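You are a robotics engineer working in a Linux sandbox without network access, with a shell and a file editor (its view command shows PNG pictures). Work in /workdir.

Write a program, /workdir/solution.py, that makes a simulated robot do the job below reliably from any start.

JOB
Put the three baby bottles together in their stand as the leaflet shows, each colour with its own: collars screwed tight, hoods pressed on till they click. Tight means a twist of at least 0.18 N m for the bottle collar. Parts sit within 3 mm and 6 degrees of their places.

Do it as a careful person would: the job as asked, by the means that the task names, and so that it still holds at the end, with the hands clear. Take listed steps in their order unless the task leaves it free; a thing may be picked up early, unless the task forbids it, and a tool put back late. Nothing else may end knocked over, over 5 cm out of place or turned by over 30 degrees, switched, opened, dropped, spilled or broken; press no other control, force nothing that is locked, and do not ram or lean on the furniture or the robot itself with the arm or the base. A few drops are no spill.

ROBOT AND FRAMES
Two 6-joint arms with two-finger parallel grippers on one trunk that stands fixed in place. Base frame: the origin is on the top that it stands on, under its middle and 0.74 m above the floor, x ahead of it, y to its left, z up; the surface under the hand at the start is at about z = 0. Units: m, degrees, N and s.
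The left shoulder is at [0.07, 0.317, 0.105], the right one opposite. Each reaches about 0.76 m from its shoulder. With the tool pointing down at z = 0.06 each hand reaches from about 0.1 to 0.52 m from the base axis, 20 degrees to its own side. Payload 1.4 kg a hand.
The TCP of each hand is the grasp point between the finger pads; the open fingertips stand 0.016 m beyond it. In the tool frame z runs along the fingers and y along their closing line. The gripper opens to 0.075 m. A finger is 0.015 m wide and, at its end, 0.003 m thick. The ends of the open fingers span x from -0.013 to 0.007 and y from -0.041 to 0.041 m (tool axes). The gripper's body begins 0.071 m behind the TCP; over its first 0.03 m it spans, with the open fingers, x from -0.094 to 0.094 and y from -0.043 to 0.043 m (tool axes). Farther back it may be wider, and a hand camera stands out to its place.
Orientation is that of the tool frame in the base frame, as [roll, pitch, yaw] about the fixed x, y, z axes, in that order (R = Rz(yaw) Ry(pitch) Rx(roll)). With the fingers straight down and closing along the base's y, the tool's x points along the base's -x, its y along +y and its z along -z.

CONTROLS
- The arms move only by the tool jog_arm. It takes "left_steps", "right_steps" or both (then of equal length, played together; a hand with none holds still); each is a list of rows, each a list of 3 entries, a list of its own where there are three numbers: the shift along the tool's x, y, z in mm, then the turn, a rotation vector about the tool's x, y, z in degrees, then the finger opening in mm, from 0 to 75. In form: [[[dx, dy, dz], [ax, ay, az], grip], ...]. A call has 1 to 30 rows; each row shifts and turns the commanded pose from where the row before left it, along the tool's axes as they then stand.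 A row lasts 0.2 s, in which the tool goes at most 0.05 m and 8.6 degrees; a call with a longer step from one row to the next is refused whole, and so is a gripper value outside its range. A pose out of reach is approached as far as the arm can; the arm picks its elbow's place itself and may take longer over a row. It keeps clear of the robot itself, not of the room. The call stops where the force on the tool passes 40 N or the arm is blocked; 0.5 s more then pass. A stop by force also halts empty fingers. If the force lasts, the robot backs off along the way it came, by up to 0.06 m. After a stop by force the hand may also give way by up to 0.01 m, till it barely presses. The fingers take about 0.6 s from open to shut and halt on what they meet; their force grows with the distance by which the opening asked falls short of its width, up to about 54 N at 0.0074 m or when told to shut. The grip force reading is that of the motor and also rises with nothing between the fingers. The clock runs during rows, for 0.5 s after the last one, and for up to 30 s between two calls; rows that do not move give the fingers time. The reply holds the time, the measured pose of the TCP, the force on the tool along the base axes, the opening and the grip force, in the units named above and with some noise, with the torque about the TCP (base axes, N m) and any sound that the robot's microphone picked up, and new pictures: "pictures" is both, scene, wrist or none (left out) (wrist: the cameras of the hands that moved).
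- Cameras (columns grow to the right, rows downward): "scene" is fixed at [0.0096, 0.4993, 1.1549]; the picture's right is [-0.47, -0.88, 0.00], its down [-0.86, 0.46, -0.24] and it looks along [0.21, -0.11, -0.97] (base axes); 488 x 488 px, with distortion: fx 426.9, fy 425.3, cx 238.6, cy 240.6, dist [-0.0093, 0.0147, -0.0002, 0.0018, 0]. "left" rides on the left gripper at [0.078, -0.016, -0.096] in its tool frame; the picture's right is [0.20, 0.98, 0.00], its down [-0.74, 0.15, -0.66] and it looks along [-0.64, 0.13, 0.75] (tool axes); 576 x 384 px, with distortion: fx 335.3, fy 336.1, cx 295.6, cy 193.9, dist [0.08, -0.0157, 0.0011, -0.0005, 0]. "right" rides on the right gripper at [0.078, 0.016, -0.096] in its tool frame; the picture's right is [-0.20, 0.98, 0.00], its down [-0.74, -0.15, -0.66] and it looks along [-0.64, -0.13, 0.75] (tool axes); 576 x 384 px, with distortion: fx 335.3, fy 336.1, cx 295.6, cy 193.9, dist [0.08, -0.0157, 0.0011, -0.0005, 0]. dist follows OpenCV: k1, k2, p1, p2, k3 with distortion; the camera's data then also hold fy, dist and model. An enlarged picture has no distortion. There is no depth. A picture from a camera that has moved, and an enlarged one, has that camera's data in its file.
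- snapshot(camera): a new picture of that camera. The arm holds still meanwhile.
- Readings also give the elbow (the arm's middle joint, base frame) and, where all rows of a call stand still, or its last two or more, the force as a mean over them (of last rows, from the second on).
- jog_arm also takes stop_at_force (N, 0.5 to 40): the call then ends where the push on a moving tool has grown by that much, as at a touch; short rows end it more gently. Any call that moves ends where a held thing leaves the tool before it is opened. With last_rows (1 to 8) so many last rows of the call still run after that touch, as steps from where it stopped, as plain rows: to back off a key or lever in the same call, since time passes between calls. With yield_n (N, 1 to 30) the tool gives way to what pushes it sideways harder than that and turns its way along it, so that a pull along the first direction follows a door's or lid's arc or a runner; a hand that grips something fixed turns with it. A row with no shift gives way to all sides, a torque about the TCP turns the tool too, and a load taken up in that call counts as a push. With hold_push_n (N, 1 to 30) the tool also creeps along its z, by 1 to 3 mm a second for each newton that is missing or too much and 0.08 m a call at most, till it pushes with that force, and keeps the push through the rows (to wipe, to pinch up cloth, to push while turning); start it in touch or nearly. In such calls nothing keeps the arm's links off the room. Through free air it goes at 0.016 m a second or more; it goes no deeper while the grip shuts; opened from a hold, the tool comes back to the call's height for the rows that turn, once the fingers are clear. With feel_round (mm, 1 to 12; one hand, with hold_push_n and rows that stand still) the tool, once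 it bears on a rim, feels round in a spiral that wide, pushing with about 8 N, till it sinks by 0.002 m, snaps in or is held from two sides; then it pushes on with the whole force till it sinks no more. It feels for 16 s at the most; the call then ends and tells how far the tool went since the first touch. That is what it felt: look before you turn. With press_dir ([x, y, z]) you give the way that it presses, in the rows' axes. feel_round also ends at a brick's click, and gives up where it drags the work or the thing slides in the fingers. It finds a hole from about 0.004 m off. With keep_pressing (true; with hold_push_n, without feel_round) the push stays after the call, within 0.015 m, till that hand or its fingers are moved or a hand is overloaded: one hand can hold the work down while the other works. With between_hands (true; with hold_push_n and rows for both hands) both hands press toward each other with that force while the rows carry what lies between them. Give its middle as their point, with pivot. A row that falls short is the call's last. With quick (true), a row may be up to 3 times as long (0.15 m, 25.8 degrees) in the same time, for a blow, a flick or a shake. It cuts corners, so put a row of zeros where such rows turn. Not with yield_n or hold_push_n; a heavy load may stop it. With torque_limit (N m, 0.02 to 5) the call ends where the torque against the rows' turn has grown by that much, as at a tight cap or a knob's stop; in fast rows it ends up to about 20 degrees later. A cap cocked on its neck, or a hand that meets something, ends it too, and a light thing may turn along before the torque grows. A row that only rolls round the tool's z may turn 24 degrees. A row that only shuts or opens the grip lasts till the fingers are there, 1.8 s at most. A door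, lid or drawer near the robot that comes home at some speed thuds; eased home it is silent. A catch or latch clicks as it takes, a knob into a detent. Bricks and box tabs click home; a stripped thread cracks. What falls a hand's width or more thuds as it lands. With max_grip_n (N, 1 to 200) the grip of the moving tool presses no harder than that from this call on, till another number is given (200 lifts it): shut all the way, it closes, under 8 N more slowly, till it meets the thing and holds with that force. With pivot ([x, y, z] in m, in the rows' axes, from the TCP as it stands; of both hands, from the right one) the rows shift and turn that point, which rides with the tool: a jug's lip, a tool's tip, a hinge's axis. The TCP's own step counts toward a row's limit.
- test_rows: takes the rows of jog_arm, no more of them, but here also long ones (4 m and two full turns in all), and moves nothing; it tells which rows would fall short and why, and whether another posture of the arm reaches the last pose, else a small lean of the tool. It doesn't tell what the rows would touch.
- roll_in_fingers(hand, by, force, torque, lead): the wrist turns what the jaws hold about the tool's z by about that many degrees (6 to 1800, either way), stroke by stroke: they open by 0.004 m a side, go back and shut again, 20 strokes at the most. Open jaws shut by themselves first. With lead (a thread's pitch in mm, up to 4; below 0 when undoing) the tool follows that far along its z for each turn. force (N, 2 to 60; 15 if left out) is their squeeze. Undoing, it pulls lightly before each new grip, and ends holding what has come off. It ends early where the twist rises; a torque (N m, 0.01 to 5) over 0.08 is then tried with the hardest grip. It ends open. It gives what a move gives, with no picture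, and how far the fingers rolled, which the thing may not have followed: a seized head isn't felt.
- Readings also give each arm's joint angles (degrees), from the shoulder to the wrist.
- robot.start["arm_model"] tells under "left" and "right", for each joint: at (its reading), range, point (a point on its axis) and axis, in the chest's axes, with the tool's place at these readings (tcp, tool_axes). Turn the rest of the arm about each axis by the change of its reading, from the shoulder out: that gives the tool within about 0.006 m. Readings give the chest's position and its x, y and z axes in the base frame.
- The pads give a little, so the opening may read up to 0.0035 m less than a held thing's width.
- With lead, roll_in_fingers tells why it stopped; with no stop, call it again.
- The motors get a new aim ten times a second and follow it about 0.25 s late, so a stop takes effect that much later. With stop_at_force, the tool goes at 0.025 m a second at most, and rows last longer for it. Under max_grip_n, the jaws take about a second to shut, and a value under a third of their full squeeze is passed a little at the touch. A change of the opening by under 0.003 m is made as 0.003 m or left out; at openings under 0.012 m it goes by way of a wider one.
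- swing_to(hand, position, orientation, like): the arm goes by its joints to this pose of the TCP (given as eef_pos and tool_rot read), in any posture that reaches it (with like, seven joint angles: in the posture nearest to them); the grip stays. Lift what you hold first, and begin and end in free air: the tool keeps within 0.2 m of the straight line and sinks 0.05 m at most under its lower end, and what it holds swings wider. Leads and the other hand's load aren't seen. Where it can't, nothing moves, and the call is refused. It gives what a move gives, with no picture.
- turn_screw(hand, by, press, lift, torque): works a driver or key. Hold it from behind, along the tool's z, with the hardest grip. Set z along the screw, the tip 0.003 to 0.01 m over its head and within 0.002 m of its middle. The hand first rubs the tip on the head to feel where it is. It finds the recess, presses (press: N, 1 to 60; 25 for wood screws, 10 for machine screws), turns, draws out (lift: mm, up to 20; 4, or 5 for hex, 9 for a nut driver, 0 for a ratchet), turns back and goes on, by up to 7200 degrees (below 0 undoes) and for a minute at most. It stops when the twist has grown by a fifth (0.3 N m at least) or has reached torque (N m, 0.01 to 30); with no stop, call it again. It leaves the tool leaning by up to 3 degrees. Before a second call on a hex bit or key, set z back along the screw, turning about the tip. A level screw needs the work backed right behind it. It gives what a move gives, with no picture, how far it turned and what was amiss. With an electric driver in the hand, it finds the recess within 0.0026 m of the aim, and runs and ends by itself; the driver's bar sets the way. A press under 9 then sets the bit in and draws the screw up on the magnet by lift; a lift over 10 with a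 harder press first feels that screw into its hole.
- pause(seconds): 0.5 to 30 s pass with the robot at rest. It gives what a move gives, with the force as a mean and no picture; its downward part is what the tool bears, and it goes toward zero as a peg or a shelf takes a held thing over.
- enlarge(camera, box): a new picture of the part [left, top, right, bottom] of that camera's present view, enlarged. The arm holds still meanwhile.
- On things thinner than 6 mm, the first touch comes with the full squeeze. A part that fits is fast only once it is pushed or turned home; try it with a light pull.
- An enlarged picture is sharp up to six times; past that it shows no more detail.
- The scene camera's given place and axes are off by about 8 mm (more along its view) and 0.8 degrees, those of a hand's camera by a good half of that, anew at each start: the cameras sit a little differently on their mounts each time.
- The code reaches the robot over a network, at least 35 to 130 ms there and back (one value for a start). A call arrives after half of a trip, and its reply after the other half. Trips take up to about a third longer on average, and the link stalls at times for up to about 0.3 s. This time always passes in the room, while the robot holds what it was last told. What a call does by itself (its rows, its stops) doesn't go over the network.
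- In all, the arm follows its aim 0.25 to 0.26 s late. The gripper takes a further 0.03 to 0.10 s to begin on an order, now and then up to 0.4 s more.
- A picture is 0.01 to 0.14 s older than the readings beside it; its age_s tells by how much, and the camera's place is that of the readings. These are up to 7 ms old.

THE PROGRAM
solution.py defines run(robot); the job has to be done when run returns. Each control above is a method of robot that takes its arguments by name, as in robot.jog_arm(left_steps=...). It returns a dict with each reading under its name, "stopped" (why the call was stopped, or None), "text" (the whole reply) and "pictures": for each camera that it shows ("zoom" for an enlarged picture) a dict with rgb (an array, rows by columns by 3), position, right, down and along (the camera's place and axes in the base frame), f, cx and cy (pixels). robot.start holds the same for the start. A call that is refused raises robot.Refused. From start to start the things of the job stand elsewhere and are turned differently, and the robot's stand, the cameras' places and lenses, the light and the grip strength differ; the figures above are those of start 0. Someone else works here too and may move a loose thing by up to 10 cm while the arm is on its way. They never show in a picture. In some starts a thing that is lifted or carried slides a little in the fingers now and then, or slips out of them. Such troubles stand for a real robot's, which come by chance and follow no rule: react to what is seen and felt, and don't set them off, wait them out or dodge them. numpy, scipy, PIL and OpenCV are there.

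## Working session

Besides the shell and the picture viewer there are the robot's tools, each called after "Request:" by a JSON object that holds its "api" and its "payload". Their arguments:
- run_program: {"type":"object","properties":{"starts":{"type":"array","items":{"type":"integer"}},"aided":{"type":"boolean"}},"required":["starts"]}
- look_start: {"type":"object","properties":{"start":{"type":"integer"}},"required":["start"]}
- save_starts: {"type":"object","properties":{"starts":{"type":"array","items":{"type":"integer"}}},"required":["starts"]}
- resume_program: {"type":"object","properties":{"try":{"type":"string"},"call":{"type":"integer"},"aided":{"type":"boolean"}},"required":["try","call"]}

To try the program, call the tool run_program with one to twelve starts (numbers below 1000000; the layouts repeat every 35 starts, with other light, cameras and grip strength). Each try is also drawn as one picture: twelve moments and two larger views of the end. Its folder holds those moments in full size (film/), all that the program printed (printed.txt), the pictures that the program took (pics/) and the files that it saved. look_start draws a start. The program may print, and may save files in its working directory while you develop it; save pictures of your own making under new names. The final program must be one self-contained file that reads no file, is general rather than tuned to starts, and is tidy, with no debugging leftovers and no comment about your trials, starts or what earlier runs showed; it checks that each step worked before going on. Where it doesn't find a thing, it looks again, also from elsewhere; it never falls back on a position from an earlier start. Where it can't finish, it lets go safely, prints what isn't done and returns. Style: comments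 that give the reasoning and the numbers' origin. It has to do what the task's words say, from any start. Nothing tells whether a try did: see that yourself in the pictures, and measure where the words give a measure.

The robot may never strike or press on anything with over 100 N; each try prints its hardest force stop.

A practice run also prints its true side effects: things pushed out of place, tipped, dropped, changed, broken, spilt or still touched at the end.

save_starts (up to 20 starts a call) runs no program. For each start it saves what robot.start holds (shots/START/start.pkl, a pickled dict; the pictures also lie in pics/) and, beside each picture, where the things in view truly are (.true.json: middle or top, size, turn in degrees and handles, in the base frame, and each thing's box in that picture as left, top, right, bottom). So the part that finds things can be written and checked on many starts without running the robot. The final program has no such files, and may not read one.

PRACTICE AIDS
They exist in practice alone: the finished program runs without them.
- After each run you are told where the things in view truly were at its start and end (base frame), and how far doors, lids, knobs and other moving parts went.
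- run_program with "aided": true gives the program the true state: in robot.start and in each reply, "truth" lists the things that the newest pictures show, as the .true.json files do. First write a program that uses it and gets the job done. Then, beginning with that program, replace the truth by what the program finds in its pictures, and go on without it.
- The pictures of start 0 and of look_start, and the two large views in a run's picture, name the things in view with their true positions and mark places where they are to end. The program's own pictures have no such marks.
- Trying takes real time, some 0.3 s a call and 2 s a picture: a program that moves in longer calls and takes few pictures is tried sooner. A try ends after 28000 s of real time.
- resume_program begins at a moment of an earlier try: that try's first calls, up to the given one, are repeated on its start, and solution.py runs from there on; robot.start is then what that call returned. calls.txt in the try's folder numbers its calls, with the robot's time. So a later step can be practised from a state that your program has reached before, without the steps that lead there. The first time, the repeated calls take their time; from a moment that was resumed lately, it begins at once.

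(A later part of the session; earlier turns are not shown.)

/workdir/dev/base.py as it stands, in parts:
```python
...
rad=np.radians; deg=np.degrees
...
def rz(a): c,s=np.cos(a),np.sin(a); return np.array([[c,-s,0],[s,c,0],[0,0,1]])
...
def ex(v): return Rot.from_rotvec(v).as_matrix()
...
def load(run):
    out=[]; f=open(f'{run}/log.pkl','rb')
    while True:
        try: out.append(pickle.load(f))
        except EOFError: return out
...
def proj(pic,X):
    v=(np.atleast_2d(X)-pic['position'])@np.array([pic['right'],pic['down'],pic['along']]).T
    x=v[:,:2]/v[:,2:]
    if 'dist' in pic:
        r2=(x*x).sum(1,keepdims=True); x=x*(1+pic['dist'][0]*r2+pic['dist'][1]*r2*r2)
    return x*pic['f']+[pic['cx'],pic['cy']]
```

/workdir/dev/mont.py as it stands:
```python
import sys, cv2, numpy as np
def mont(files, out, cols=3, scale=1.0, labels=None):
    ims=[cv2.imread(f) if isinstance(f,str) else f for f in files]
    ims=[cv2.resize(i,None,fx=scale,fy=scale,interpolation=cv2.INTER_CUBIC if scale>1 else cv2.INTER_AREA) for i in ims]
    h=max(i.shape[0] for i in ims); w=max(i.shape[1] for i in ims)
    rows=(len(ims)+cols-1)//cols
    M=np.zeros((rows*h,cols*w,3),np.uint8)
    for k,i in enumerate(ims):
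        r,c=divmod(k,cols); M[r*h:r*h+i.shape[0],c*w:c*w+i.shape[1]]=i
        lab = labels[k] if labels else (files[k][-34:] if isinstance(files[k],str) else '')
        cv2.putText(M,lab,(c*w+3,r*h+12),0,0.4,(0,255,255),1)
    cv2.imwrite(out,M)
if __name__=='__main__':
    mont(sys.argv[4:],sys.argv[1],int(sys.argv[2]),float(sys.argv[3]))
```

View /workdir/v/a.png

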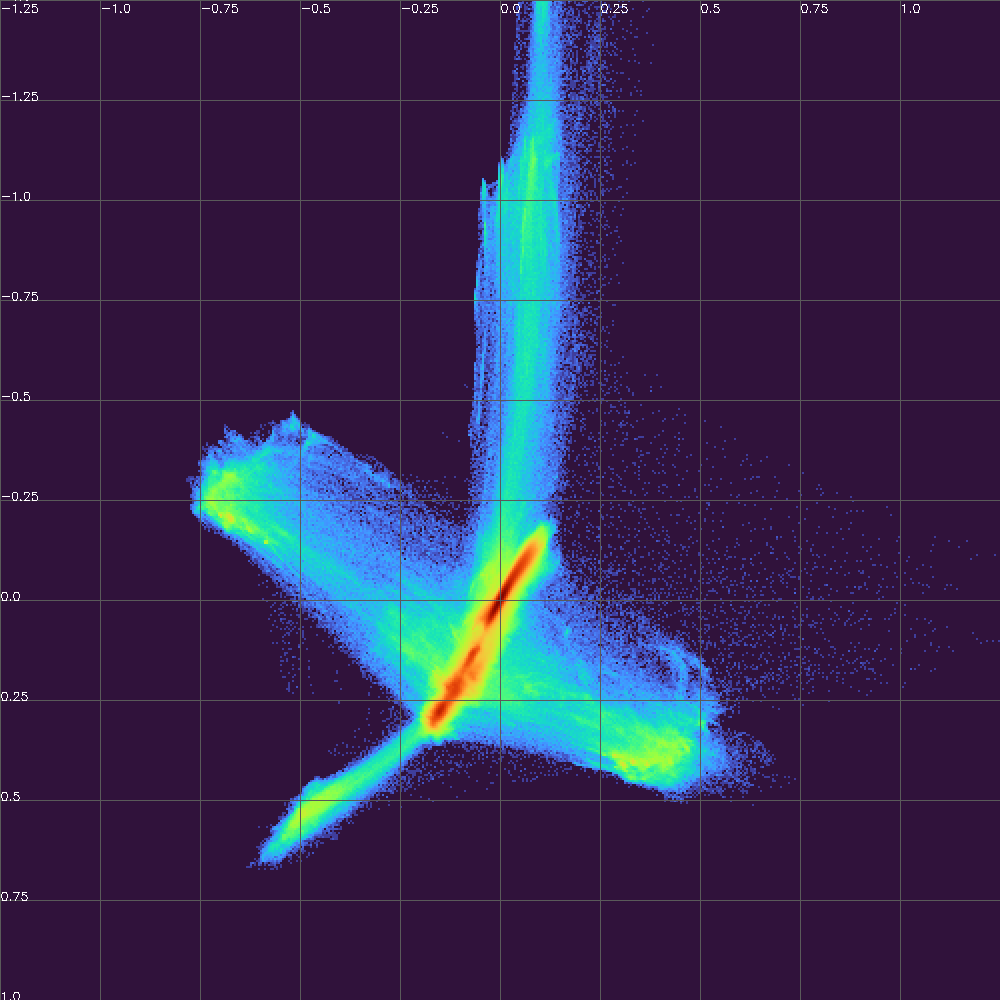

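```bash
cd /workdir; cat > dev/vis0.py <<'E'
from base import *
import json
def unit(v): return v/np.linalg.norm(v,axis=-1,keepdims=True)
def frame(a):
    x=unit(np.cross([0,1.,0] if abs(a[1])<.9 else [1.,0,0],a)); return np.column_stack([x,np.cross(a,x),a])
def ramp(x,a,b): return np.clip((x-a)/(b-a),0,1)
def chroma(rgb):
    L=np.log(np.maximum(rgb,0)+4); return L[...,0]-L[...,1],L[...,2]-L[...,1]
def wood_of(ims):
    h=0
    for im in ims:
        im=cv2.GaussianBlur(im.astype(np.float32),(0,0),1.5); u,v=chroma(im); m=(im[...,1]>50)&(u>.08)&(u<.45)&(v<-.24)&(v>-.7)
        h=h+np.histogram2d(u[m],v[m],bins=200,range=[[0,1],[-1,0]])[0]
    h=cv2.GaussianBlur(h,(0,0),4); i,j=np.unravel_index(h.argmax(),h.shape); return np.array([i/200+.0025,j/200-1+.0025])
def wt(rgb,wood):
    u,v=chroma(rgb); u=u-wood[0]; v=v-wood[1]; return -.87*u-.48*v,.48*u-.87*v
def likeness(rgb,wood,col):
    w,t=wt(rgb,wood)
    if col=='green': return ramp(w-.6*np.maximum(t,0),.1,.5)*ramp(t,-.6,-.45)
    if col=='pink': return ramp(-w,.08,.38)
    if col=='yellow': return ramp(t,.2,.7)*ramp(w,.03,.15)
    if col=='blue': return ramp(-t,.38,.6)*ramp(w,0,.05)*ramp(-w,-.45,-.3)
    if col=='beige': return ramp(w,.012,.04)*ramp(t,-.22,-.08)*ramp(-t,-.35,-.22)*ramp(-w,-.2,-.12)
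class View:
    def __init__(s,pic,wood):
        im=pic['rgb']; s.f,s.c=pic['f'],np.array([pic['cx'],pic['cy']]); s.wood=wood
        if 'dist' in pic:
            K=np.array([[s.f,0,s.c[0]],[0,pic['fy'],s.c[1]],[0,0,1]]); K2=K.copy(); K2[1,1]=s.f
            im=cv2.remap(im,*cv2.initUndistortRectifyMap(K,np.array(pic['dist'],float),None,K2,im.shape[1::-1],cv2.CV_32FC1),cv2.INTER_CUBIC,borderMode=cv2.BORDER_REPLICATE)
        s.raw=im; s.im=cv2.GaussianBlur(im.astype(np.float32),(0,0),.7)
        s.p=np.array(pic['position']); s.R=Rot.from_matrix(np.array([pic['right'],pic['down'],pic['along']]).T).as_matrix()
    def px(s,X): return X[...,:2]/X[...,2:]*s.f+s.c
    def ray(s,u): return np.concatenate([(u-s.c)/s.f,np.ones(u.shape[:-1]+(1,))],-1)
    def sample(s,u):
        u=u.astype(np.float32); return cv2.remap(s.im,u[...,0],u[...,1],cv2.INTER_LINEAR,borderMode=cv2.BORDER_REPLICATE)
def loadpic(path):
    p=json.load(open(path[:-4]+'.json')); p['rgb']=cv2.imread(path)[...,::-1].copy(); return p
class Shape:
    def __init__(s,prof,col,mid,lines=()):
        P=np.array(prof,float)/1000-[0,mid/1000]; s.seg=np.c_[P[:-1],P[1:]]; s.col=col; s.lines=[(r/1000,(h-mid)/1000) for r,h in lines]; s.P=P
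    def cast(s,o,d):
        r0,h0,r1,h1=s.seg.T[:,:,None]; flat=np.abs(h1-h0)<1e-9
        k=(r1-r0)/np.where(flat,1,h1-h0); e=r0+k*(o[2]-h0); dx,dy,dz=d.T
        A=dx*dx+dy*dy-(k*dz)**2; B=o[0]*dx+o[1]*dy-e*k*dz; C=o[0]**2+o[1]**2-e*e
        with np.errstate(all='ignore'):
            q=np.sqrt(B*B-A*C); T=np.stack([(-B-q)/A,(-B+q)/A]); h=o[2]+T*dz
            T=np.where(((h-h0)*(h-h1)<=0)&(T>0)&~flat,T,np.inf).min(0)
            t=(h0-o[2])/dz; r=np.hypot(o[0]+t*dx,o[1]+t*dy)
            T=np.where(flat&((r-r0)*(r-r1)<=0)&(t>0),t,T)
        i=T.argmin(0); t=T[i,np.arange(len(d))]; X=o+np.where(np.isfinite(t),t,0)[:,None]*d
        g=s.seg[i]; n=unit(np.c_[unit(X[:,:2]+1e-12)*(g[:,3:4]-g[:,1:2]),g[:,0]-g[:,2]]); n*=-np.sign((n*d).sum(1))[:,None]
        return t,n
    def edges(s,view,c,a,gap=4):
        F=frame(a); o=-F.T@c; scale=view.f/np.linalg.norm(c); step=max(gap/scale,.0015); X=[];T=[];K=[];ID=[]
        for j,(r,h) in enumerate(list(s.P)+s.lines):
            if r<=0: continue
            f=np.linspace(0,2*np.pi,int(max(8,6.28*r/step)),endpoint=False); co,si=np.cos(f),np.sin(f)
            X.append(np.c_[r*co,r*si,h+0*f]); T.append(np.c_[-si,co,0*f]); K.append(np.full(len(f),j>=len(s.P))); ID.append(np.c_[j+0*f,j+0*f,0*f])
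        for j,(r0,h0,r1,h1) in enumerate(s.seg):
            if h0==h1: continue
            x=(r0+(r1-r0)/(h1-h0)*(o[2]-h0))/max(np.hypot(*o[:2]),1e-9)
            if abs(x)<1:
                n=int(np.hypot(r1-r0,h1-h0)/step)+1; t=(np.arange(n)+.5)/n
                for f in np.arctan2(o[1],o[0])+np.arccos(x)*np.array([1,-1]):
                    p0=np.array([r0*np.cos(f),r0*np.sin(f),h0]); p1=np.array([r1*np.cos(f),r1*np.sin(f),h1])
                    X.append(p0+t[:,None]*(p1-p0)); T.append(np.tile(unit(p1-p0),(n,1))); K.append(np.zeros(n,bool)); ID.append(np.c_[j+0*t,j+1+0*t,t])
        X=np.concatenate(X); T=np.concatenate(T); line=np.concatenate(K); ID=np.concatenate(ID)
        Y=X@F.T+c; Tc=T@F.T; ok=Y[:,2]>.01; Y[~ok,2]=1; u=view.px(Y); t=Tc[:,:2]-Y[:,:2]/Y[:,2:]*Tc[:,2:]; ln=np.linalg.norm(t,axis=1)
        n=np.c_[t[:,1],-t[:,0]]/np.maximum(ln,1e-9)[:,None]; H,W=view.im.shape[:2]
        ok&=(ln>.25)&(u>3).all(1)&(u<[W-4,H-4]).all(1)
        X,Y,u,n,ln,line,ID=X[ok],Y[ok],u[ok],n[ok],ln[ok],line[ok],ID[ok]
        e=max(.3,.00012*scale); N=len(u)
        tt,nn=s.cast(o,view.ray(np.r_[u-e*n,u+e*n])@F); ta,tb=tt[:N],tt[N:]; ha,hb=np.isfinite(ta),np.isfinite(tb)
        flip=~ha&hb; n[flip]*=-1
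        near=np.minimum(ta,tb)>Y[:,2]-.004
        rim=(ha!=hb)&near&~line
        crease=ha&hb&near&~line&(np.minimum(ta,tb)<Y[:,2]+.004)&((nn[:N]*nn[N:]).sum(1)<.8)
        line=line&~ha&~hb
        k=rim|crease|line
        return dict(Y=Y[k],X=X[k],u=u[k],n=n[k],w=np.minimum(ln[k],1),kind=(crease*1+line*2)[k],id=ID[k],F=F)
def search(view,E,col,L):
    d=np.arange(-L-3,L+3.01,.5); u,n=E['u'],E['n']; t=np.c_[-n[:,1],n[:,0]]
    U=u[:,None]+d[:,None]*n[:,None]
    I=(view.sample(U)+view.sample(U+t[:,None])+view.sample(U-t[:,None]))/3
    P=likeness(I,view.wood,col)
    G=np.linalg.norm(I[:,7:-5]-I[:,5:-7],axis=2)/(I[:,6:-6].mean(2)+25)
    G0=np.linalg.norm(I[:,7:-5]-I[:,5:-7],axis=2)
    Pa,Pb=P[:,1:-11],P[:,11:-1]; kind=E['kind'][:,None]
    rim=np.clip(Pa-Pb,0,1)*(np.minimum(G,.25)/.25*.7+.3*np.minimum(G,1))
    if col=='beige': rim=(.25+.75*Pa)*(1-.8*Pb)*np.minimum(G*4,1)*.9+.1*np.minimum(G,1)*Pa
    cre=.5*np.minimum(Pa,Pb)*np.minimum(G*2.5,1)
    w,tt=wt(I,view.wood); X={'green':w,'pink':-w,'yellow':.6*tt+.4*w}.get(col,w)
    lin=np.clip(8*(X[:,6:-6]-np.maximum(X[:,1:-11],X[:,11:-1])),0,1)*.7; LG=X[:,6:-6]
    S=np.where(kind==0,rim,np.where(kind==1,cre,lin)); Q=np.where(kind==2,LG,G0); d=d[6:-6]
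    peak=np.zeros(S.shape,bool); peak[:,1:-1]=(Q[:,1:-1]>=Q[:,2:])&(Q[:,1:-1]>Q[:,:-2])
    S=S*peak
    i=np.clip((S*np.exp(-.5*(d/(.8*L))**2)).argmax(1),1,len(d)-2); r=np.arange(len(i))
    a,b,c=Q[r,i-1],Q[r,i],Q[r,i+1]
    return d[i]+.25*np.clip((a-c)/np.minimum(a-2*b+c,-1e-9),-1,1),S[r,i]
def jac(view,E,c):
    Y,n=E['Y'],E['n']; g=np.c_[n,-(n*Y[:,:2]).sum(1)/Y[:,2]]*view.f/Y[:,2:]
    return np.c_[g,np.cross(Y-c,g)@E['F'][:,:2]]
def fit(view,sh,c,a,col=None,spans=(10,8,6,4,3,2.5),sp=.02,sa=.2,a0=None):
    col=col or sh.col; c0=c.copy(); a0=a.copy() if a0 is None else a0
    for L in spans:
        E=sh.edges(view,c,a)
        if len(E['u'])<12: return None
        d,s=search(view,E,col,L); J=jac(view,E,c); F=E['F']; x=np.zeros(5)
        pr=np.r_[c0-c,np.cross(a,a0)@F[:,:2]]; Wp=np.diag([sp**-2]*3+[sa**-2]*2)
        for sig in (L/2,L/3,L/4,L/5):
            w=E['w']*np.minimum(s*2,1)/(1+((d-J@x)/sig)**2)**2
            H=J.T@(J*w[:,None])/sig**2/4; x=np.linalg.solve(H+Wp,J.T@(w*d)/sig**2/4+Wp@pr)
        c=c+x[:3]; a=ex(F[:,:2]@x[3:])@a
    r=d-J@x; rim=E['kind']==0; good=(np.abs(r)<1.2)&(s>.15)
    return dict(c=c,a=a,H=H,F=F,E=E,r=r,s=s,w=w,score=(E['w']*good)[rim].sum()/max(E['w'][rim].sum(),1),n=good.sum())
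def draw(view,f,im=None,z=1):
    im=cv2.resize(view.raw[...,::-1],None,fx=z,fy=z,interpolation=cv2.INTER_CUBIC) if im is None else im
    E=f['E']
    for u,k,r,s in zip(E['u'],E['kind'],f['r'],f['s']):
        g=abs(r)<1.2 and s>.15
        cv2.circle(im,tuple(np.round((u+.5)*z-.5).astype(int).tolist()),1 if z>1 else 0,((255,255,255) if k==0 else (255,255,0)) if g else (0,0,255),-1)
    return im
SH=dict(
 bottle=Shape([(26,55),(26,82)],None,55,[(25.7,19),(25.7,31),(25.7,43)]),
 vent=Shape([(0,0),(4.5,0),(4.5,47),(15,67),(15,72),(18.5,72),(18.5,79),(8.5,79),(8.5,83),(0,83)],'beige' and 'blue',41.5),
 teat=Shape([(0,0),(18.5,0),(18.5,2.5),(14,2.5),(13.5,12),(5,23),(6,28),(5.8,34),(3,37),(0,37)],'beige',18.5),
 collar=Shape([(20,0),(26,0),(26,18),(22.5,18),(22.5,25),(21,27),(14,27),(14,24),(20,24),(20,0)],None,13.5),
 hood=Shape([(0,0),(26,0),(26,41),(20,47),(0,47)],None,23.5),
 ring=Shape([(27,8),(30.5,8),(30.5,31),(27,31),(27,8)],None,20))
E
cat > dev/t.py <<'E'
from vis0 import *
from mont import mont
from scipy.optimize import least_squares
R='/workdir/runs/006_start'
Z=np.array([0,0,1.])
items=[('1','011','collar','green',[0.276,-0.575,0.0215],Z),('1','010','hood','pink',[0.375,-0.646,0.0315],Z),('2','008','bottle','yellow',[0.076,0.549,0.026],rz(rad(-82))@[0,-1,0] *0+np.array([-.99,-.14,0])),
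('2','004','teat',None,[0.187,0.473,0.0265],Z),('30','002','bottle','pink',[0.401,0.582,0.063],Z),('30','003','vent',None,[0.225,0.418,0.016],np.array([-.97,-.22,.087])),('30','004','teat',None,[.079,.451,.0185],Z),('1','001','ring','green',[0.311,-0.221,0.02],Z)]
ims=[]
for s,n,k,col,c,a in items:
    wood=wood_of([loadpic(f'{R}{s}/pics/000_scene.png')['rgb']])
    v=View(loadpic(f'{R}{s}/pics/{n}_zoom.png'),wood)
    c=v.R.T@(c-v.p); a=v.R.T@unit(a); best=None
    t0=time.time()
    for dx in range(-120,121,30):
      for dy in range(-120,121,30):
        f=fit(v,SH[k],c+np.array([dx,dy,0])*c[2]/v.f,a,col,spans=(20,20,12,8,5,3),sp=.01,sa=.03)
        if f and (best is None or f['n']>best['n']): best=f
    print(k,best['score'],best['n'],best['c'][2]/c[2],deg(np.arccos(best['a']@a)),(time.time()-t0)/81)
    u=v.px(best['c']).astype(int)*2; im=draw(v,best,z=2); im=cv2.copyMakeBorder(im,480,480,480,480,0); w=240 if k in('teat','collar','hood','ring') else 480
    ims.append(cv2.resize(im[u[1]+480-w:u[1]+480+w,u[0]+480-w:u[0]+480+w],(480,480),interpolation=cv2.INTER_AREA))
mont(ims,'/workdir/v/a.png',4)
E
cd dev; python3 t.py
```

```text
collar 0.8043325230524512 203 0.996466498185431 1.7045926676923824 0.032755392569082754
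hood 0.9548382384644462 230 1.0132822021528862 0.5984470154874928 0.01877467131909029
bottle 0.18281515660796516 251 0.9908604986322302 1.2865081328517707 0.026120686236722968
teat 0.8199351991003769 153 1.0056544681345678 0.5039159621964481 0.022891353677820275
bottle 0.31907387968219936 305 0.9921746152054963 0.6422045974515083 0.029051486356758777
vent 0.5379244190001337 84 1.0021217523571755 1.7403780362402006 0.01958251588138533
teat 0.8236779535078003 146 0.9993646681394392 0.9033747955547619 0.02335351190449279
ring 0.575907370573765 109 0.9966004811265687 0.3767595729350368 0.018315630194581586
```

View /workdir/v/a.png

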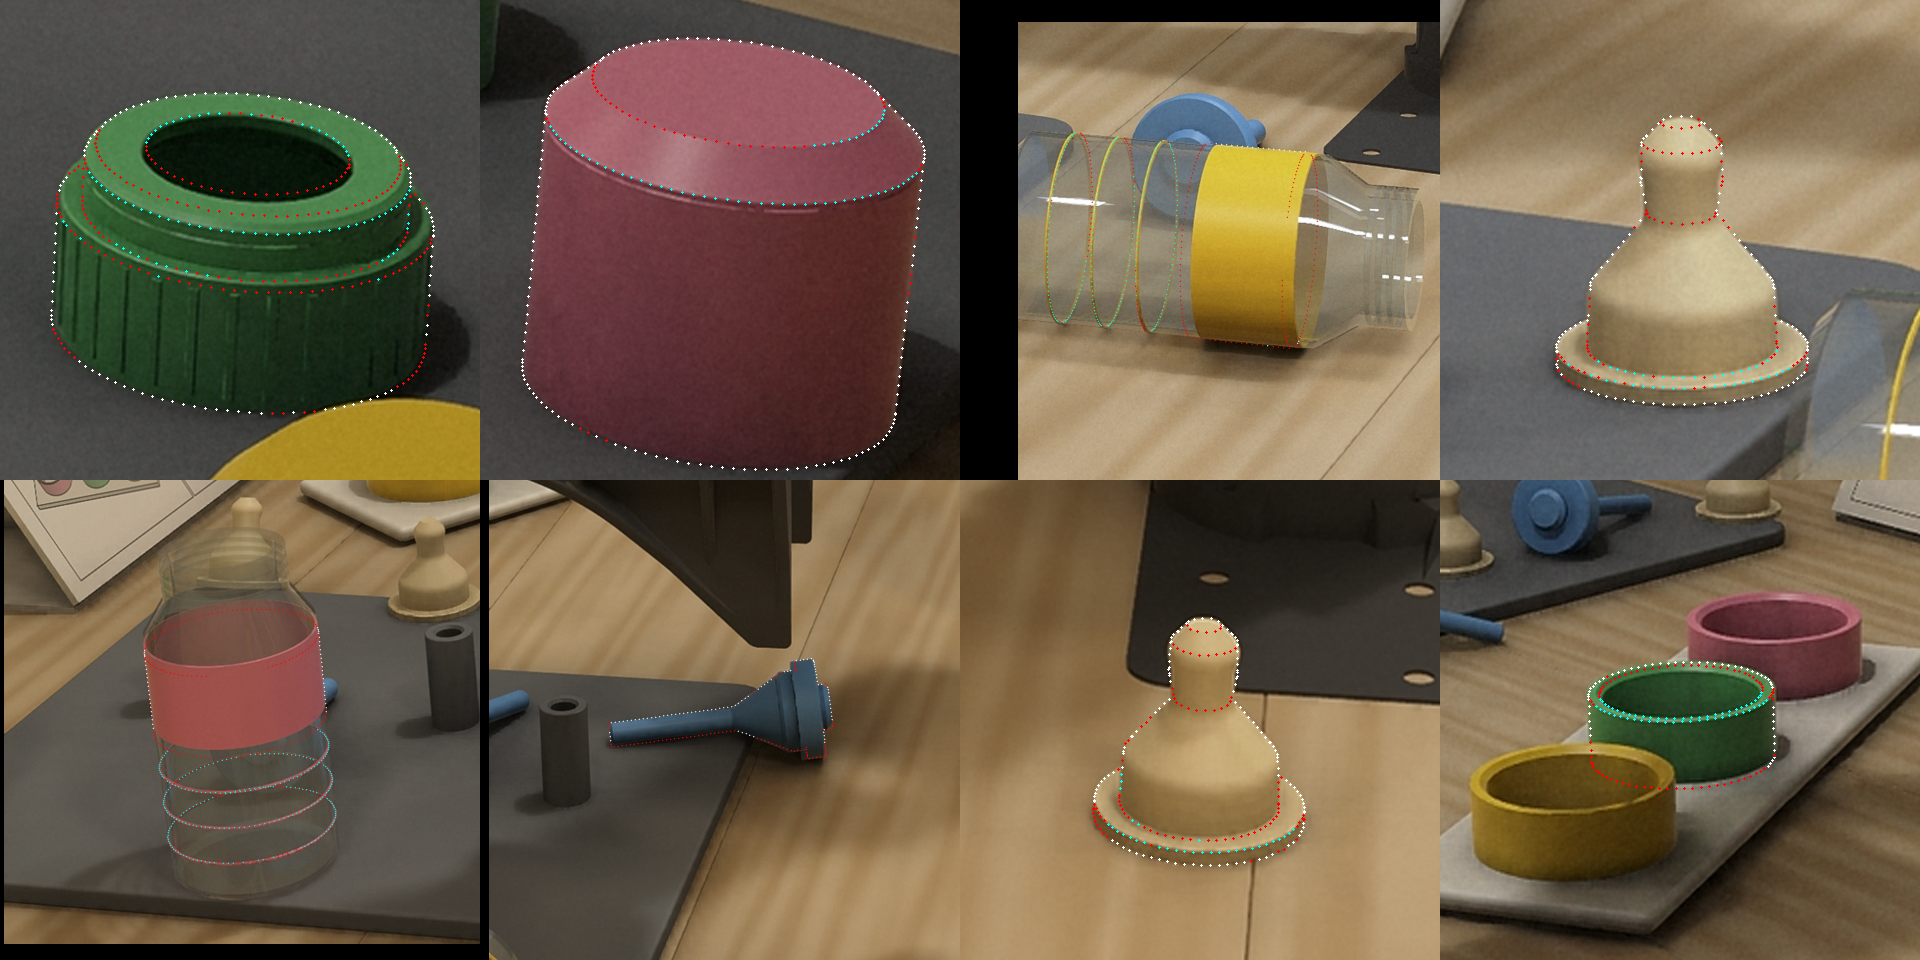

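```bash
cd /workdir; cat > dev/prof.py <<'E'
from vis0 import *
from mont import mont
import os
R='/workdir/runs/006_start'
Z=np.array([0,0,1.])
SH['bottle']=Shape([(26,57),(26,80)],None,55,[(25.7,19),(25.7,31),(25.7,43)])
SH['ring']=Shape([(26.5,8),(31,8),(31,31),(27.5,31),(26.5,30),(26.5,8)],None,20)
COLS=('green','pink','yellow')
if not os.path.exists('/tmp/obs.pkl'):
  obs=[]
  for s in('1','2','30'):
    L=load(R+s); wood=wood_of([loadpic(f'{R}{s}/pics/000_scene.png')['rgb']]); n=0; corr=None
    T=[t for t in L[0][3]['truth'] if t['name'].split()[-1] in('bottle','vent','teat','collar','hood','stand')]
    its=[]
    for n,t in enumerate(T,1):
        k=t['name'].split()[-1]
        if k=='stand':
            d=rz(rad(t['yaw']))[:,0]
            for j in(-1,0,1): its.append((n,'ring',np.array(t['centre'])+.09*j*d+[0,0,.004],0,0))
        else: its.append((n,k,np.array(t['centre']),t['tilt'],t['yaw']))
    its.sort(key=lambda i:['hood','collar','ring','teat','bottle','vent'].index(i[1])+i[3]/10)
    for n,k,c,tilt,yaw in its:
        v=View(loadpic(f'{R}{s}/pics/{n:03d}_zoom.png'),wood); c=v.R.T@(c-v.p); best=None
        G=[(dx,dy) for dx in range(-120,121,30) for dy in range(-120,121,30)] if corr is None else [(0,0)]
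        if corr is not None: c=c+np.r_[corr*c[2],0]
        for dx,dy in G:
         for col in (COLS if k not in('vent','teat') else [None]):
          for az in ([0] if tilt<3 else np.arange(0,360,15 if tilt>50 else 60)):
            a=v.R.T@rz(rad(az))@ry(rad(tilt))@Z
            f=fit(v,SH[k],c+np.array([dx,dy,0])*c[2]/v.f,a,col,spans=(20,20,12,8,5,3),sp=.004 if corr is not None else .01,sa=.03 if tilt<3 else .2)
            if f and (best is None or f['n']>best['n']): best=f; best['col']=col
        if best is None: continue
        if corr is None and best['score']>.7: corr=best['c'][:2]/best['c'][2]-c[:2]/c[2]
        aw=v.R@best['a']
        print(s,n,k,best['col'],round(best['score'],2),best['n'],tilt,yaw,deg(np.arccos(aw[2])).round(),deg(np.arctan2(aw[1],aw[0])).round(),flush=True)
        if best['score']>.45: obs.append((k,best['col'],v,best['c'],best['a'],np.linalg.norm(c)))
  pickle.dump(obs,open('/tmp/obs.pkl','wb'))
obs=pickle.load(open('/tmp/obs.pkl','rb'))
def refine(sh,O,col_of,its=(5,4,3,3,2.5,2.5),sd=.006):
    nP=len(sh.P)+len(sh.lines); V0=np.r_[sh.P,np.array(sh.lines).reshape(-1,2)]; V=V0.copy(); flat=sh.seg[:,1]==sh.seg[:,3]
    poses=[[o[3],o[4]] for o in O]; closed=np.allclose(sh.P[0],sh.P[-1])
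    for L in its:
        N=2*nP+5*len(O); H=np.zeros((N,N)); b=np.zeros(N); res=[]
        for i,o in enumerate(O):
            v=o[2]; c,a=poses[i]; E=sh.edges(v,c,a); d,s=search(v,E,o[1] or sh.col,L); J5=jac(v,E,c); g=J5[:,:3]@E['F']
            J=np.zeros((len(d),N)); J[:,2*nP+5*i:2*nP+5*i+5]=J5; rr=(g[:,:2]*unit(E['X'][:,:2])).sum(1); ix=np.arange(len(d))
            for j,w in((E['id'][:,0],1-E['id'][:,2]),(E['id'][:,1],E['id'][:,2])):
                j=j.astype(int); J[ix,2*j]+=w*rr; J[ix,2*j+1]+=w*g[:,2]
            w=E['w']*np.minimum(2*s,1)/(1+(d/(L/2.5))**2)**2; H+=J.T@(J*w[:,None]); b+=J.T@(w*d); res+=list(d[s>.3])
            j=np.zeros(N); j[2*nP+5*i:2*nP+5*i+3]=unit(c); H+=np.outer(j,j)/(sd*o[5]*.1)**2; b+=j*(o[5]-np.linalg.norm(c))/(sd*o[5]*.1)**2
        ix=np.arange(2*nP); H[ix,ix]+=1/.0005**2; b[ix]+=(V0-V).ravel()/.0005**2
        for j in range(len(sh.seg)):
            if flat[j]: e=np.zeros(N); e[2*j+1]=1; e[2*j+3]=-1; H+=1e14*np.outer(e,e)
        if closed:
          for m in(0,1): e=np.zeros(N); e[m]=1; e[2*len(sh.P)-2+m]=-1; H+=1e14*np.outer(e,e)
        x=np.linalg.solve(H+1e-3*np.eye(N),b); V=V+x[:2*nP].reshape(-1,2); V[V0[:,0]==0,0]=0
        for j in range(len(sh.seg)):
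            if flat[j]: V[j+1,1]=V[j,1]
        for i in range(len(O)):
            y=x[2*nP+5*i:2*nP+5*i+5]; poses[i]=[poses[i][0]+y[:3],ex(frame(poses[i][1])[:,:2]@y[3:])@poses[i][1]]
        sh.P=V[:len(sh.P)]; sh.seg=np.c_[sh.P[:-1],sh.P[1:]]; sh.lines=[tuple(x) for x in V[len(sh.P):]]
    return V,poses,np.median(np.abs(res))
SH['teat']=Shape([(0,0),(18.5,0),(18.5,2.5),(13.7,2.5),(13.7,10),(12.7,13.5),(7,20.5),(5.3,24),(6,31),(5.5,34.3),(3,36.5),(0,37)],'beige',18.5)
SH['collar']=Shape([(20,0),(25.5,0),(26,1),(26,17),(24.5,18.5),(22,18.5),(22,23),(23,24.5),(21,27),(14.5,27),(14.5,24),(20,24),(20,0)],None,13.5)
ims=[]
for k,mid in(('bottle',55),('vent',41.5),('teat',18.5),('collar',13.5),('hood',23.5),('ring',20)):
    O=[o for o in obs if o[0]==k]; V,poses,m=refine(SH[k],O,None)
    print(k,len(O),round(m,2),[tuple(x) for x in (V*1000+[0,mid]).round(1).tolist()])
    fs=[(fit(o[2],SH[k],*p,o[1],spans=(3,2.5)),o[2]) for o,p in zip(O,poses)]; fs.sort(key=lambda f:-f[0]['n'])
    for best,v in fs[:2]:
        u=v.px(best['c']).astype(int)*2; im=draw(v,best,z=2); im=cv2.copyMakeBorder(im,480,480,480,480,0); w=int(v.f/best['c'][2]*{'bottle':.12,'vent':.09,'teat':.05}.get(k,.07))
        ims.append(cv2.resize(im[u[1]+480-w:u[1]+480+w,u[0]+480-w:u[0]+480+w],(480,480),interpolation=cv2.INTER_AREA))
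mont(ims,'/workdir/v/a.png',4)
E
cd dev; time python3 prof.py
```

```text
1 10 hood pink 0.95 230 0 25.0 1.0 68.0
1 12 hood green 0.96 228 0 101.0 1.0 61.0
1 9 collar pink 0.89 237 0 -71.0 1.0 16.0
1 11 collar green 0.81 203 0 8.0 2.0 50.0
1 14 hood yellow 0.91 217 10 166.0 10.0 -178.0
1 1 ring pink 0.53 137 0 0 1.0 58.0
1 1 ring green 0.53 146 0 0 1.0 66.0
1 1 ring yellow 0.5 151 0 0 1.0 75.0
1 13 collar yellow 0.68 199 18 -10.0 20.0 90.0
1 5 teat None 0.17 20 0 151.0 0.0 -124.0
1 8 teat None 0.13 14 0 -52.0 0.0 -167.0
1 3 bottle green 0.0 1 0 14.0 0.0 9.0
1 2 teat None 0.12 16 18 79.0 16.0 -173.0
1 4 vent None 0.13 16 72 -119.0 71.0 150.0
1 7 vent None 0.58 66 78 -56.0 89.0 -150.0
1 6 bottle yellow 0.02 72 90 4.0 85.0 96.0
2 12 hood pink 0.61 114 0 -173.0 1.0 37.0
2 13 hood green 0.94 183 0 86.0 1.0 41.0
2 15 hood yellow 0.38 64 0 163.0 0.0 33.0
2 11 collar pink 0.79 179 0 -46.0 1.0 -39.0
2 1 ring pink 0.99 124 0 0 1.0 -36.0
2 1 ring green 0.6 112 0 0 1.0 59.0
2 1 ring yellow 0.56 95 0 0 1.0 53.0
2 14 collar yellow 0.54 65 12 -67.0 12.0 -87.0
2 4 teat None 0.75 144 0 -59.0 0.0 34.0
2 7 teat None 0.68 122 0 28.0 1.0 71.0
2 10 teat None 0.79 149 0 -118.0 1.0 29.0
2 3 vent None 0.41 44 78 172.0 78.0 97.0
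2 6 vent None 0.75 149 78 -7.0 80.0 -81.0
2 9 vent None 0.51 120 78 163.0 78.0 58.0
2 2 bottle pink 0.27 128 90 2.0 88.0 96.0
2 5 bottle green 0.15 212 90 93.0 90.0 5.0
2 8 bottle yellow 0.3 224 90 -82.0 90.0 -170.0
30 15 hood yellow 0.67 81 0 175.0 0.0 45.0
30 12 collar green 0.46 109 0 -19.0 1.0 -50.0
30 14 collar pink 0.21 21 0 120.0 0.0 175.0
30 13 hood pink 0.3 28 15 169.0 17.0 -87.0
30 1 ring green 0.58 109 0 0 0.0 168.0
30 1 ring yellow 0.58 113 0 0 1.0 38.0
30 1 ring yellow 0.86 144 0 0 1.0 -83.0
30 11 collar pink 0.66 104 16 -153.0 18.0 -9.0
30 4 teat None 0.82 144 0 138.0 1.0 63.0
30 7 teat None 0.73 141 0 -95.0 0.0 57.0
30 2 bottle pink 0.32 295 0 147.0 1.0 -29.0
30 5 bottle yellow 0.0 175 0 23.0 1.0 -4.0
30 10 teat None 0.55 71 19 147.0 20.0 -87.0
30 6 vent None 0.82 139 78 148.0 77.0 77.0
30 9 vent None 0.09 12 78 162.0 76.0 102.0
30 8 bottle yellow 0.38 294 90 6.0 91.0 96.0
30 3 vent None 0.45 87 85 -77.0 76.0 174.0
bottle 0 nan [(26.0, 57.0), (26.0, 80.0), (25.7, 19.0), (25.7, 31.0), (25.7, 43.0)]
vent 4 0.28 [(0.0, 0.5), (4.0, 0.5), (4.0, 47.3), (15.4, 67.0), (14.9, 71.0), (18.3, 71.0), (18.4, 79.5), (8.1, 79.5), (9.0, 82.9), (0.0, 82.9)]
teat 6 0.19 [(0.0, 0.1), (18.5, 0.1), (18.5, 2.5), (13.6, 2.5), (14.0, 10.2), (12.9, 13.0), (6.4, 20.6), (5.2, 24.0), (6.2, 31.5), (5.6, 33.8), (3.0, 36.6), (0.0, 36.9)]
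collar 7 0.32 [(20.0, -0.5), (25.4, -0.5), (26.1, 0.9), (26.1, 18.3), (25.5, 18.9), (22.1, 18.9), (22.5, 23.0), (22.5, 25.2), (21.7, 26.2), (14.5, 26.2), (14.5, 24.2), (19.9, 24.2), (20.0, -0.5)]
hood 6 0.21 [(0.0, 0.3), (25.7, 0.3), (25.7, 40.7), (19.7, 46.6), (0.0, 46.6)]
ring 9 0.29 [(26.5, 8.4), (30.7, 8.4), (31.3, 30.8), (27.7, 30.8), (26.3, 29.2), (26.5, 8.4)]
numpy/_core/fromnumeric.py:3860: RuntimeWarning: Mean of empty slice.
  return _methods._mean(a, axis=axis, dtype=dtype,
numpy/_core/_methods.py:144: RuntimeWarning: invalid value encountered in scalar divide
  ret = ret.dtype.type(ret / rcount)

real	1m18.475s
user	1m18.268s
sys	0m0.381s
```

View /workdir/v/a.png

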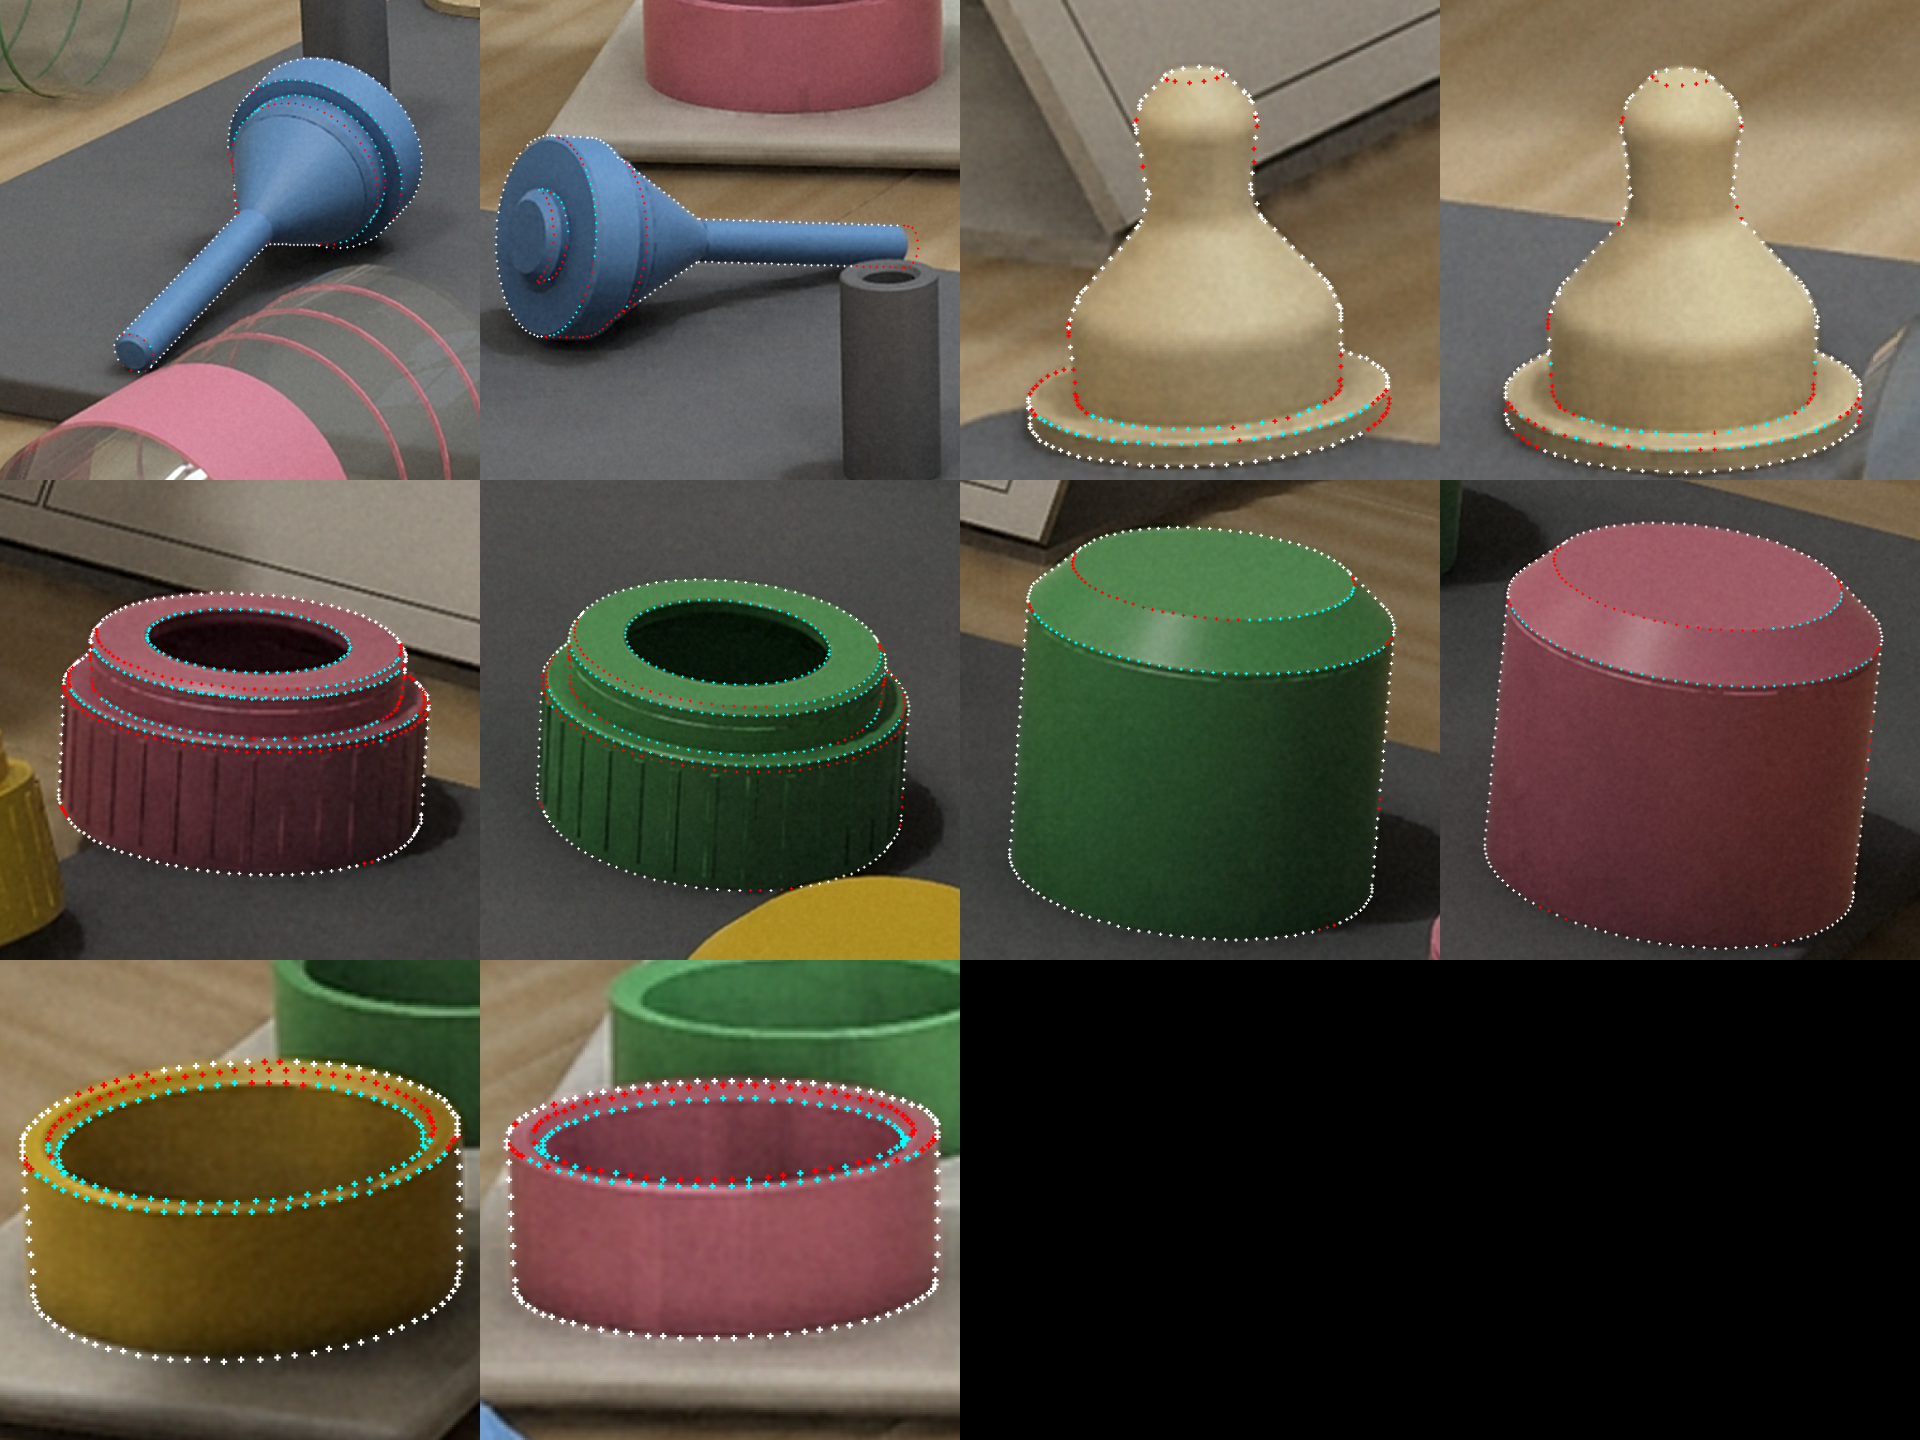

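```bash
cd /workdir/dev; cat > t.py <<'E'
from vis0 import *
from mont import mont
src=open('prof.py').read(); exec(src[src.index('def refine'):src.index("SH['teat']=")])
R='/workdir/runs/006_start'; Z=np.array([0,0,1.])
sh=Shape([(26,58),(26,80)],None,55,[(25.7,19),(25.7,31),(25.7,43)])
O=[]
for s,n,col,c,az,tilt in(('2',2,'pink',[0.31,0.734,0.026],92,90),('2',5,'green',[0.565,0.492,0.026],3,90),('2',8,'yellow',[0.076,0.549,0.026],-172,90),('30',2,'pink',[0.401,0.582,0.063],0,0),('30',8,'yellow',[0.259,0.687,0.026],96,90)):
    v=View(loadpic(f'{R}{s}/pics/{n:03d}_zoom.png'),wood_of([loadpic(f'{R}{s}/pics/000_scene.png')['rgb']])); c=v.R.T@(c-v.p); a=v.R.T@rz(rad(az))@ry(rad(tilt))@Z
    fs=[fit(v,sh,c+np.array([dx,dy,0])*c[2]/v.f,a,col,spans=(20,20,12,8,5,3),sp=.01,sa=.03) for dx in range(-90,91,30) for dy in range(-90,91,30)]
    f=max([f for f in fs if f],key=lambda f:f['n']); O.append(('bottle',col,v,f['c'],f['a'],np.linalg.norm(c)))
V,poses,m=refine(sh,O,None,its=(16,12,10,8,5,4,3,2.5,2.5)); print(m,(V*1000+[0,55]).round(2).tolist())
ims=[]
for o,(c,a) in zip(O,poses):
    v=o[2]; f=fit(v,sh,c,a,o[1],spans=(3,2.5)); im=draw(v,f,z=2); F=frame(f['a'])
    for r,h in((25.5,2),(25.5,80),(18,95),(18,110)):
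        t=np.linspace(0,6.28,60); u=v.px(np.c_[r*np.cos(t),r*np.sin(t),h-55+0*t]/1000@F.T+f['c'])
        for x in u: cv2.circle(im,tuple((2*x+.5).round().astype(int).tolist()),1,(255,0,0),-1)
    print(f['score'],np.linalg.norm(f['c'])/o[5]); ims.append(im)
mont([ims[i] for i in(0,2,3,4)],'/workdir/v/a.png',2,.8)
E
python3 t.py
```

```text
0.14800512542938193 [[26.01, 57.61], [26.12, 80.88], [25.7, 18.31], [25.69, 30.7], [25.69, 43.09]]
0.34975144084076065 1.0013480108180826
0.41992715863203234 0.996459016039658
0.63118341245724 0.9998652982001558
0.649870254226164 0.9976888369114645
0.3678746754780607 1.0041246980363714
```

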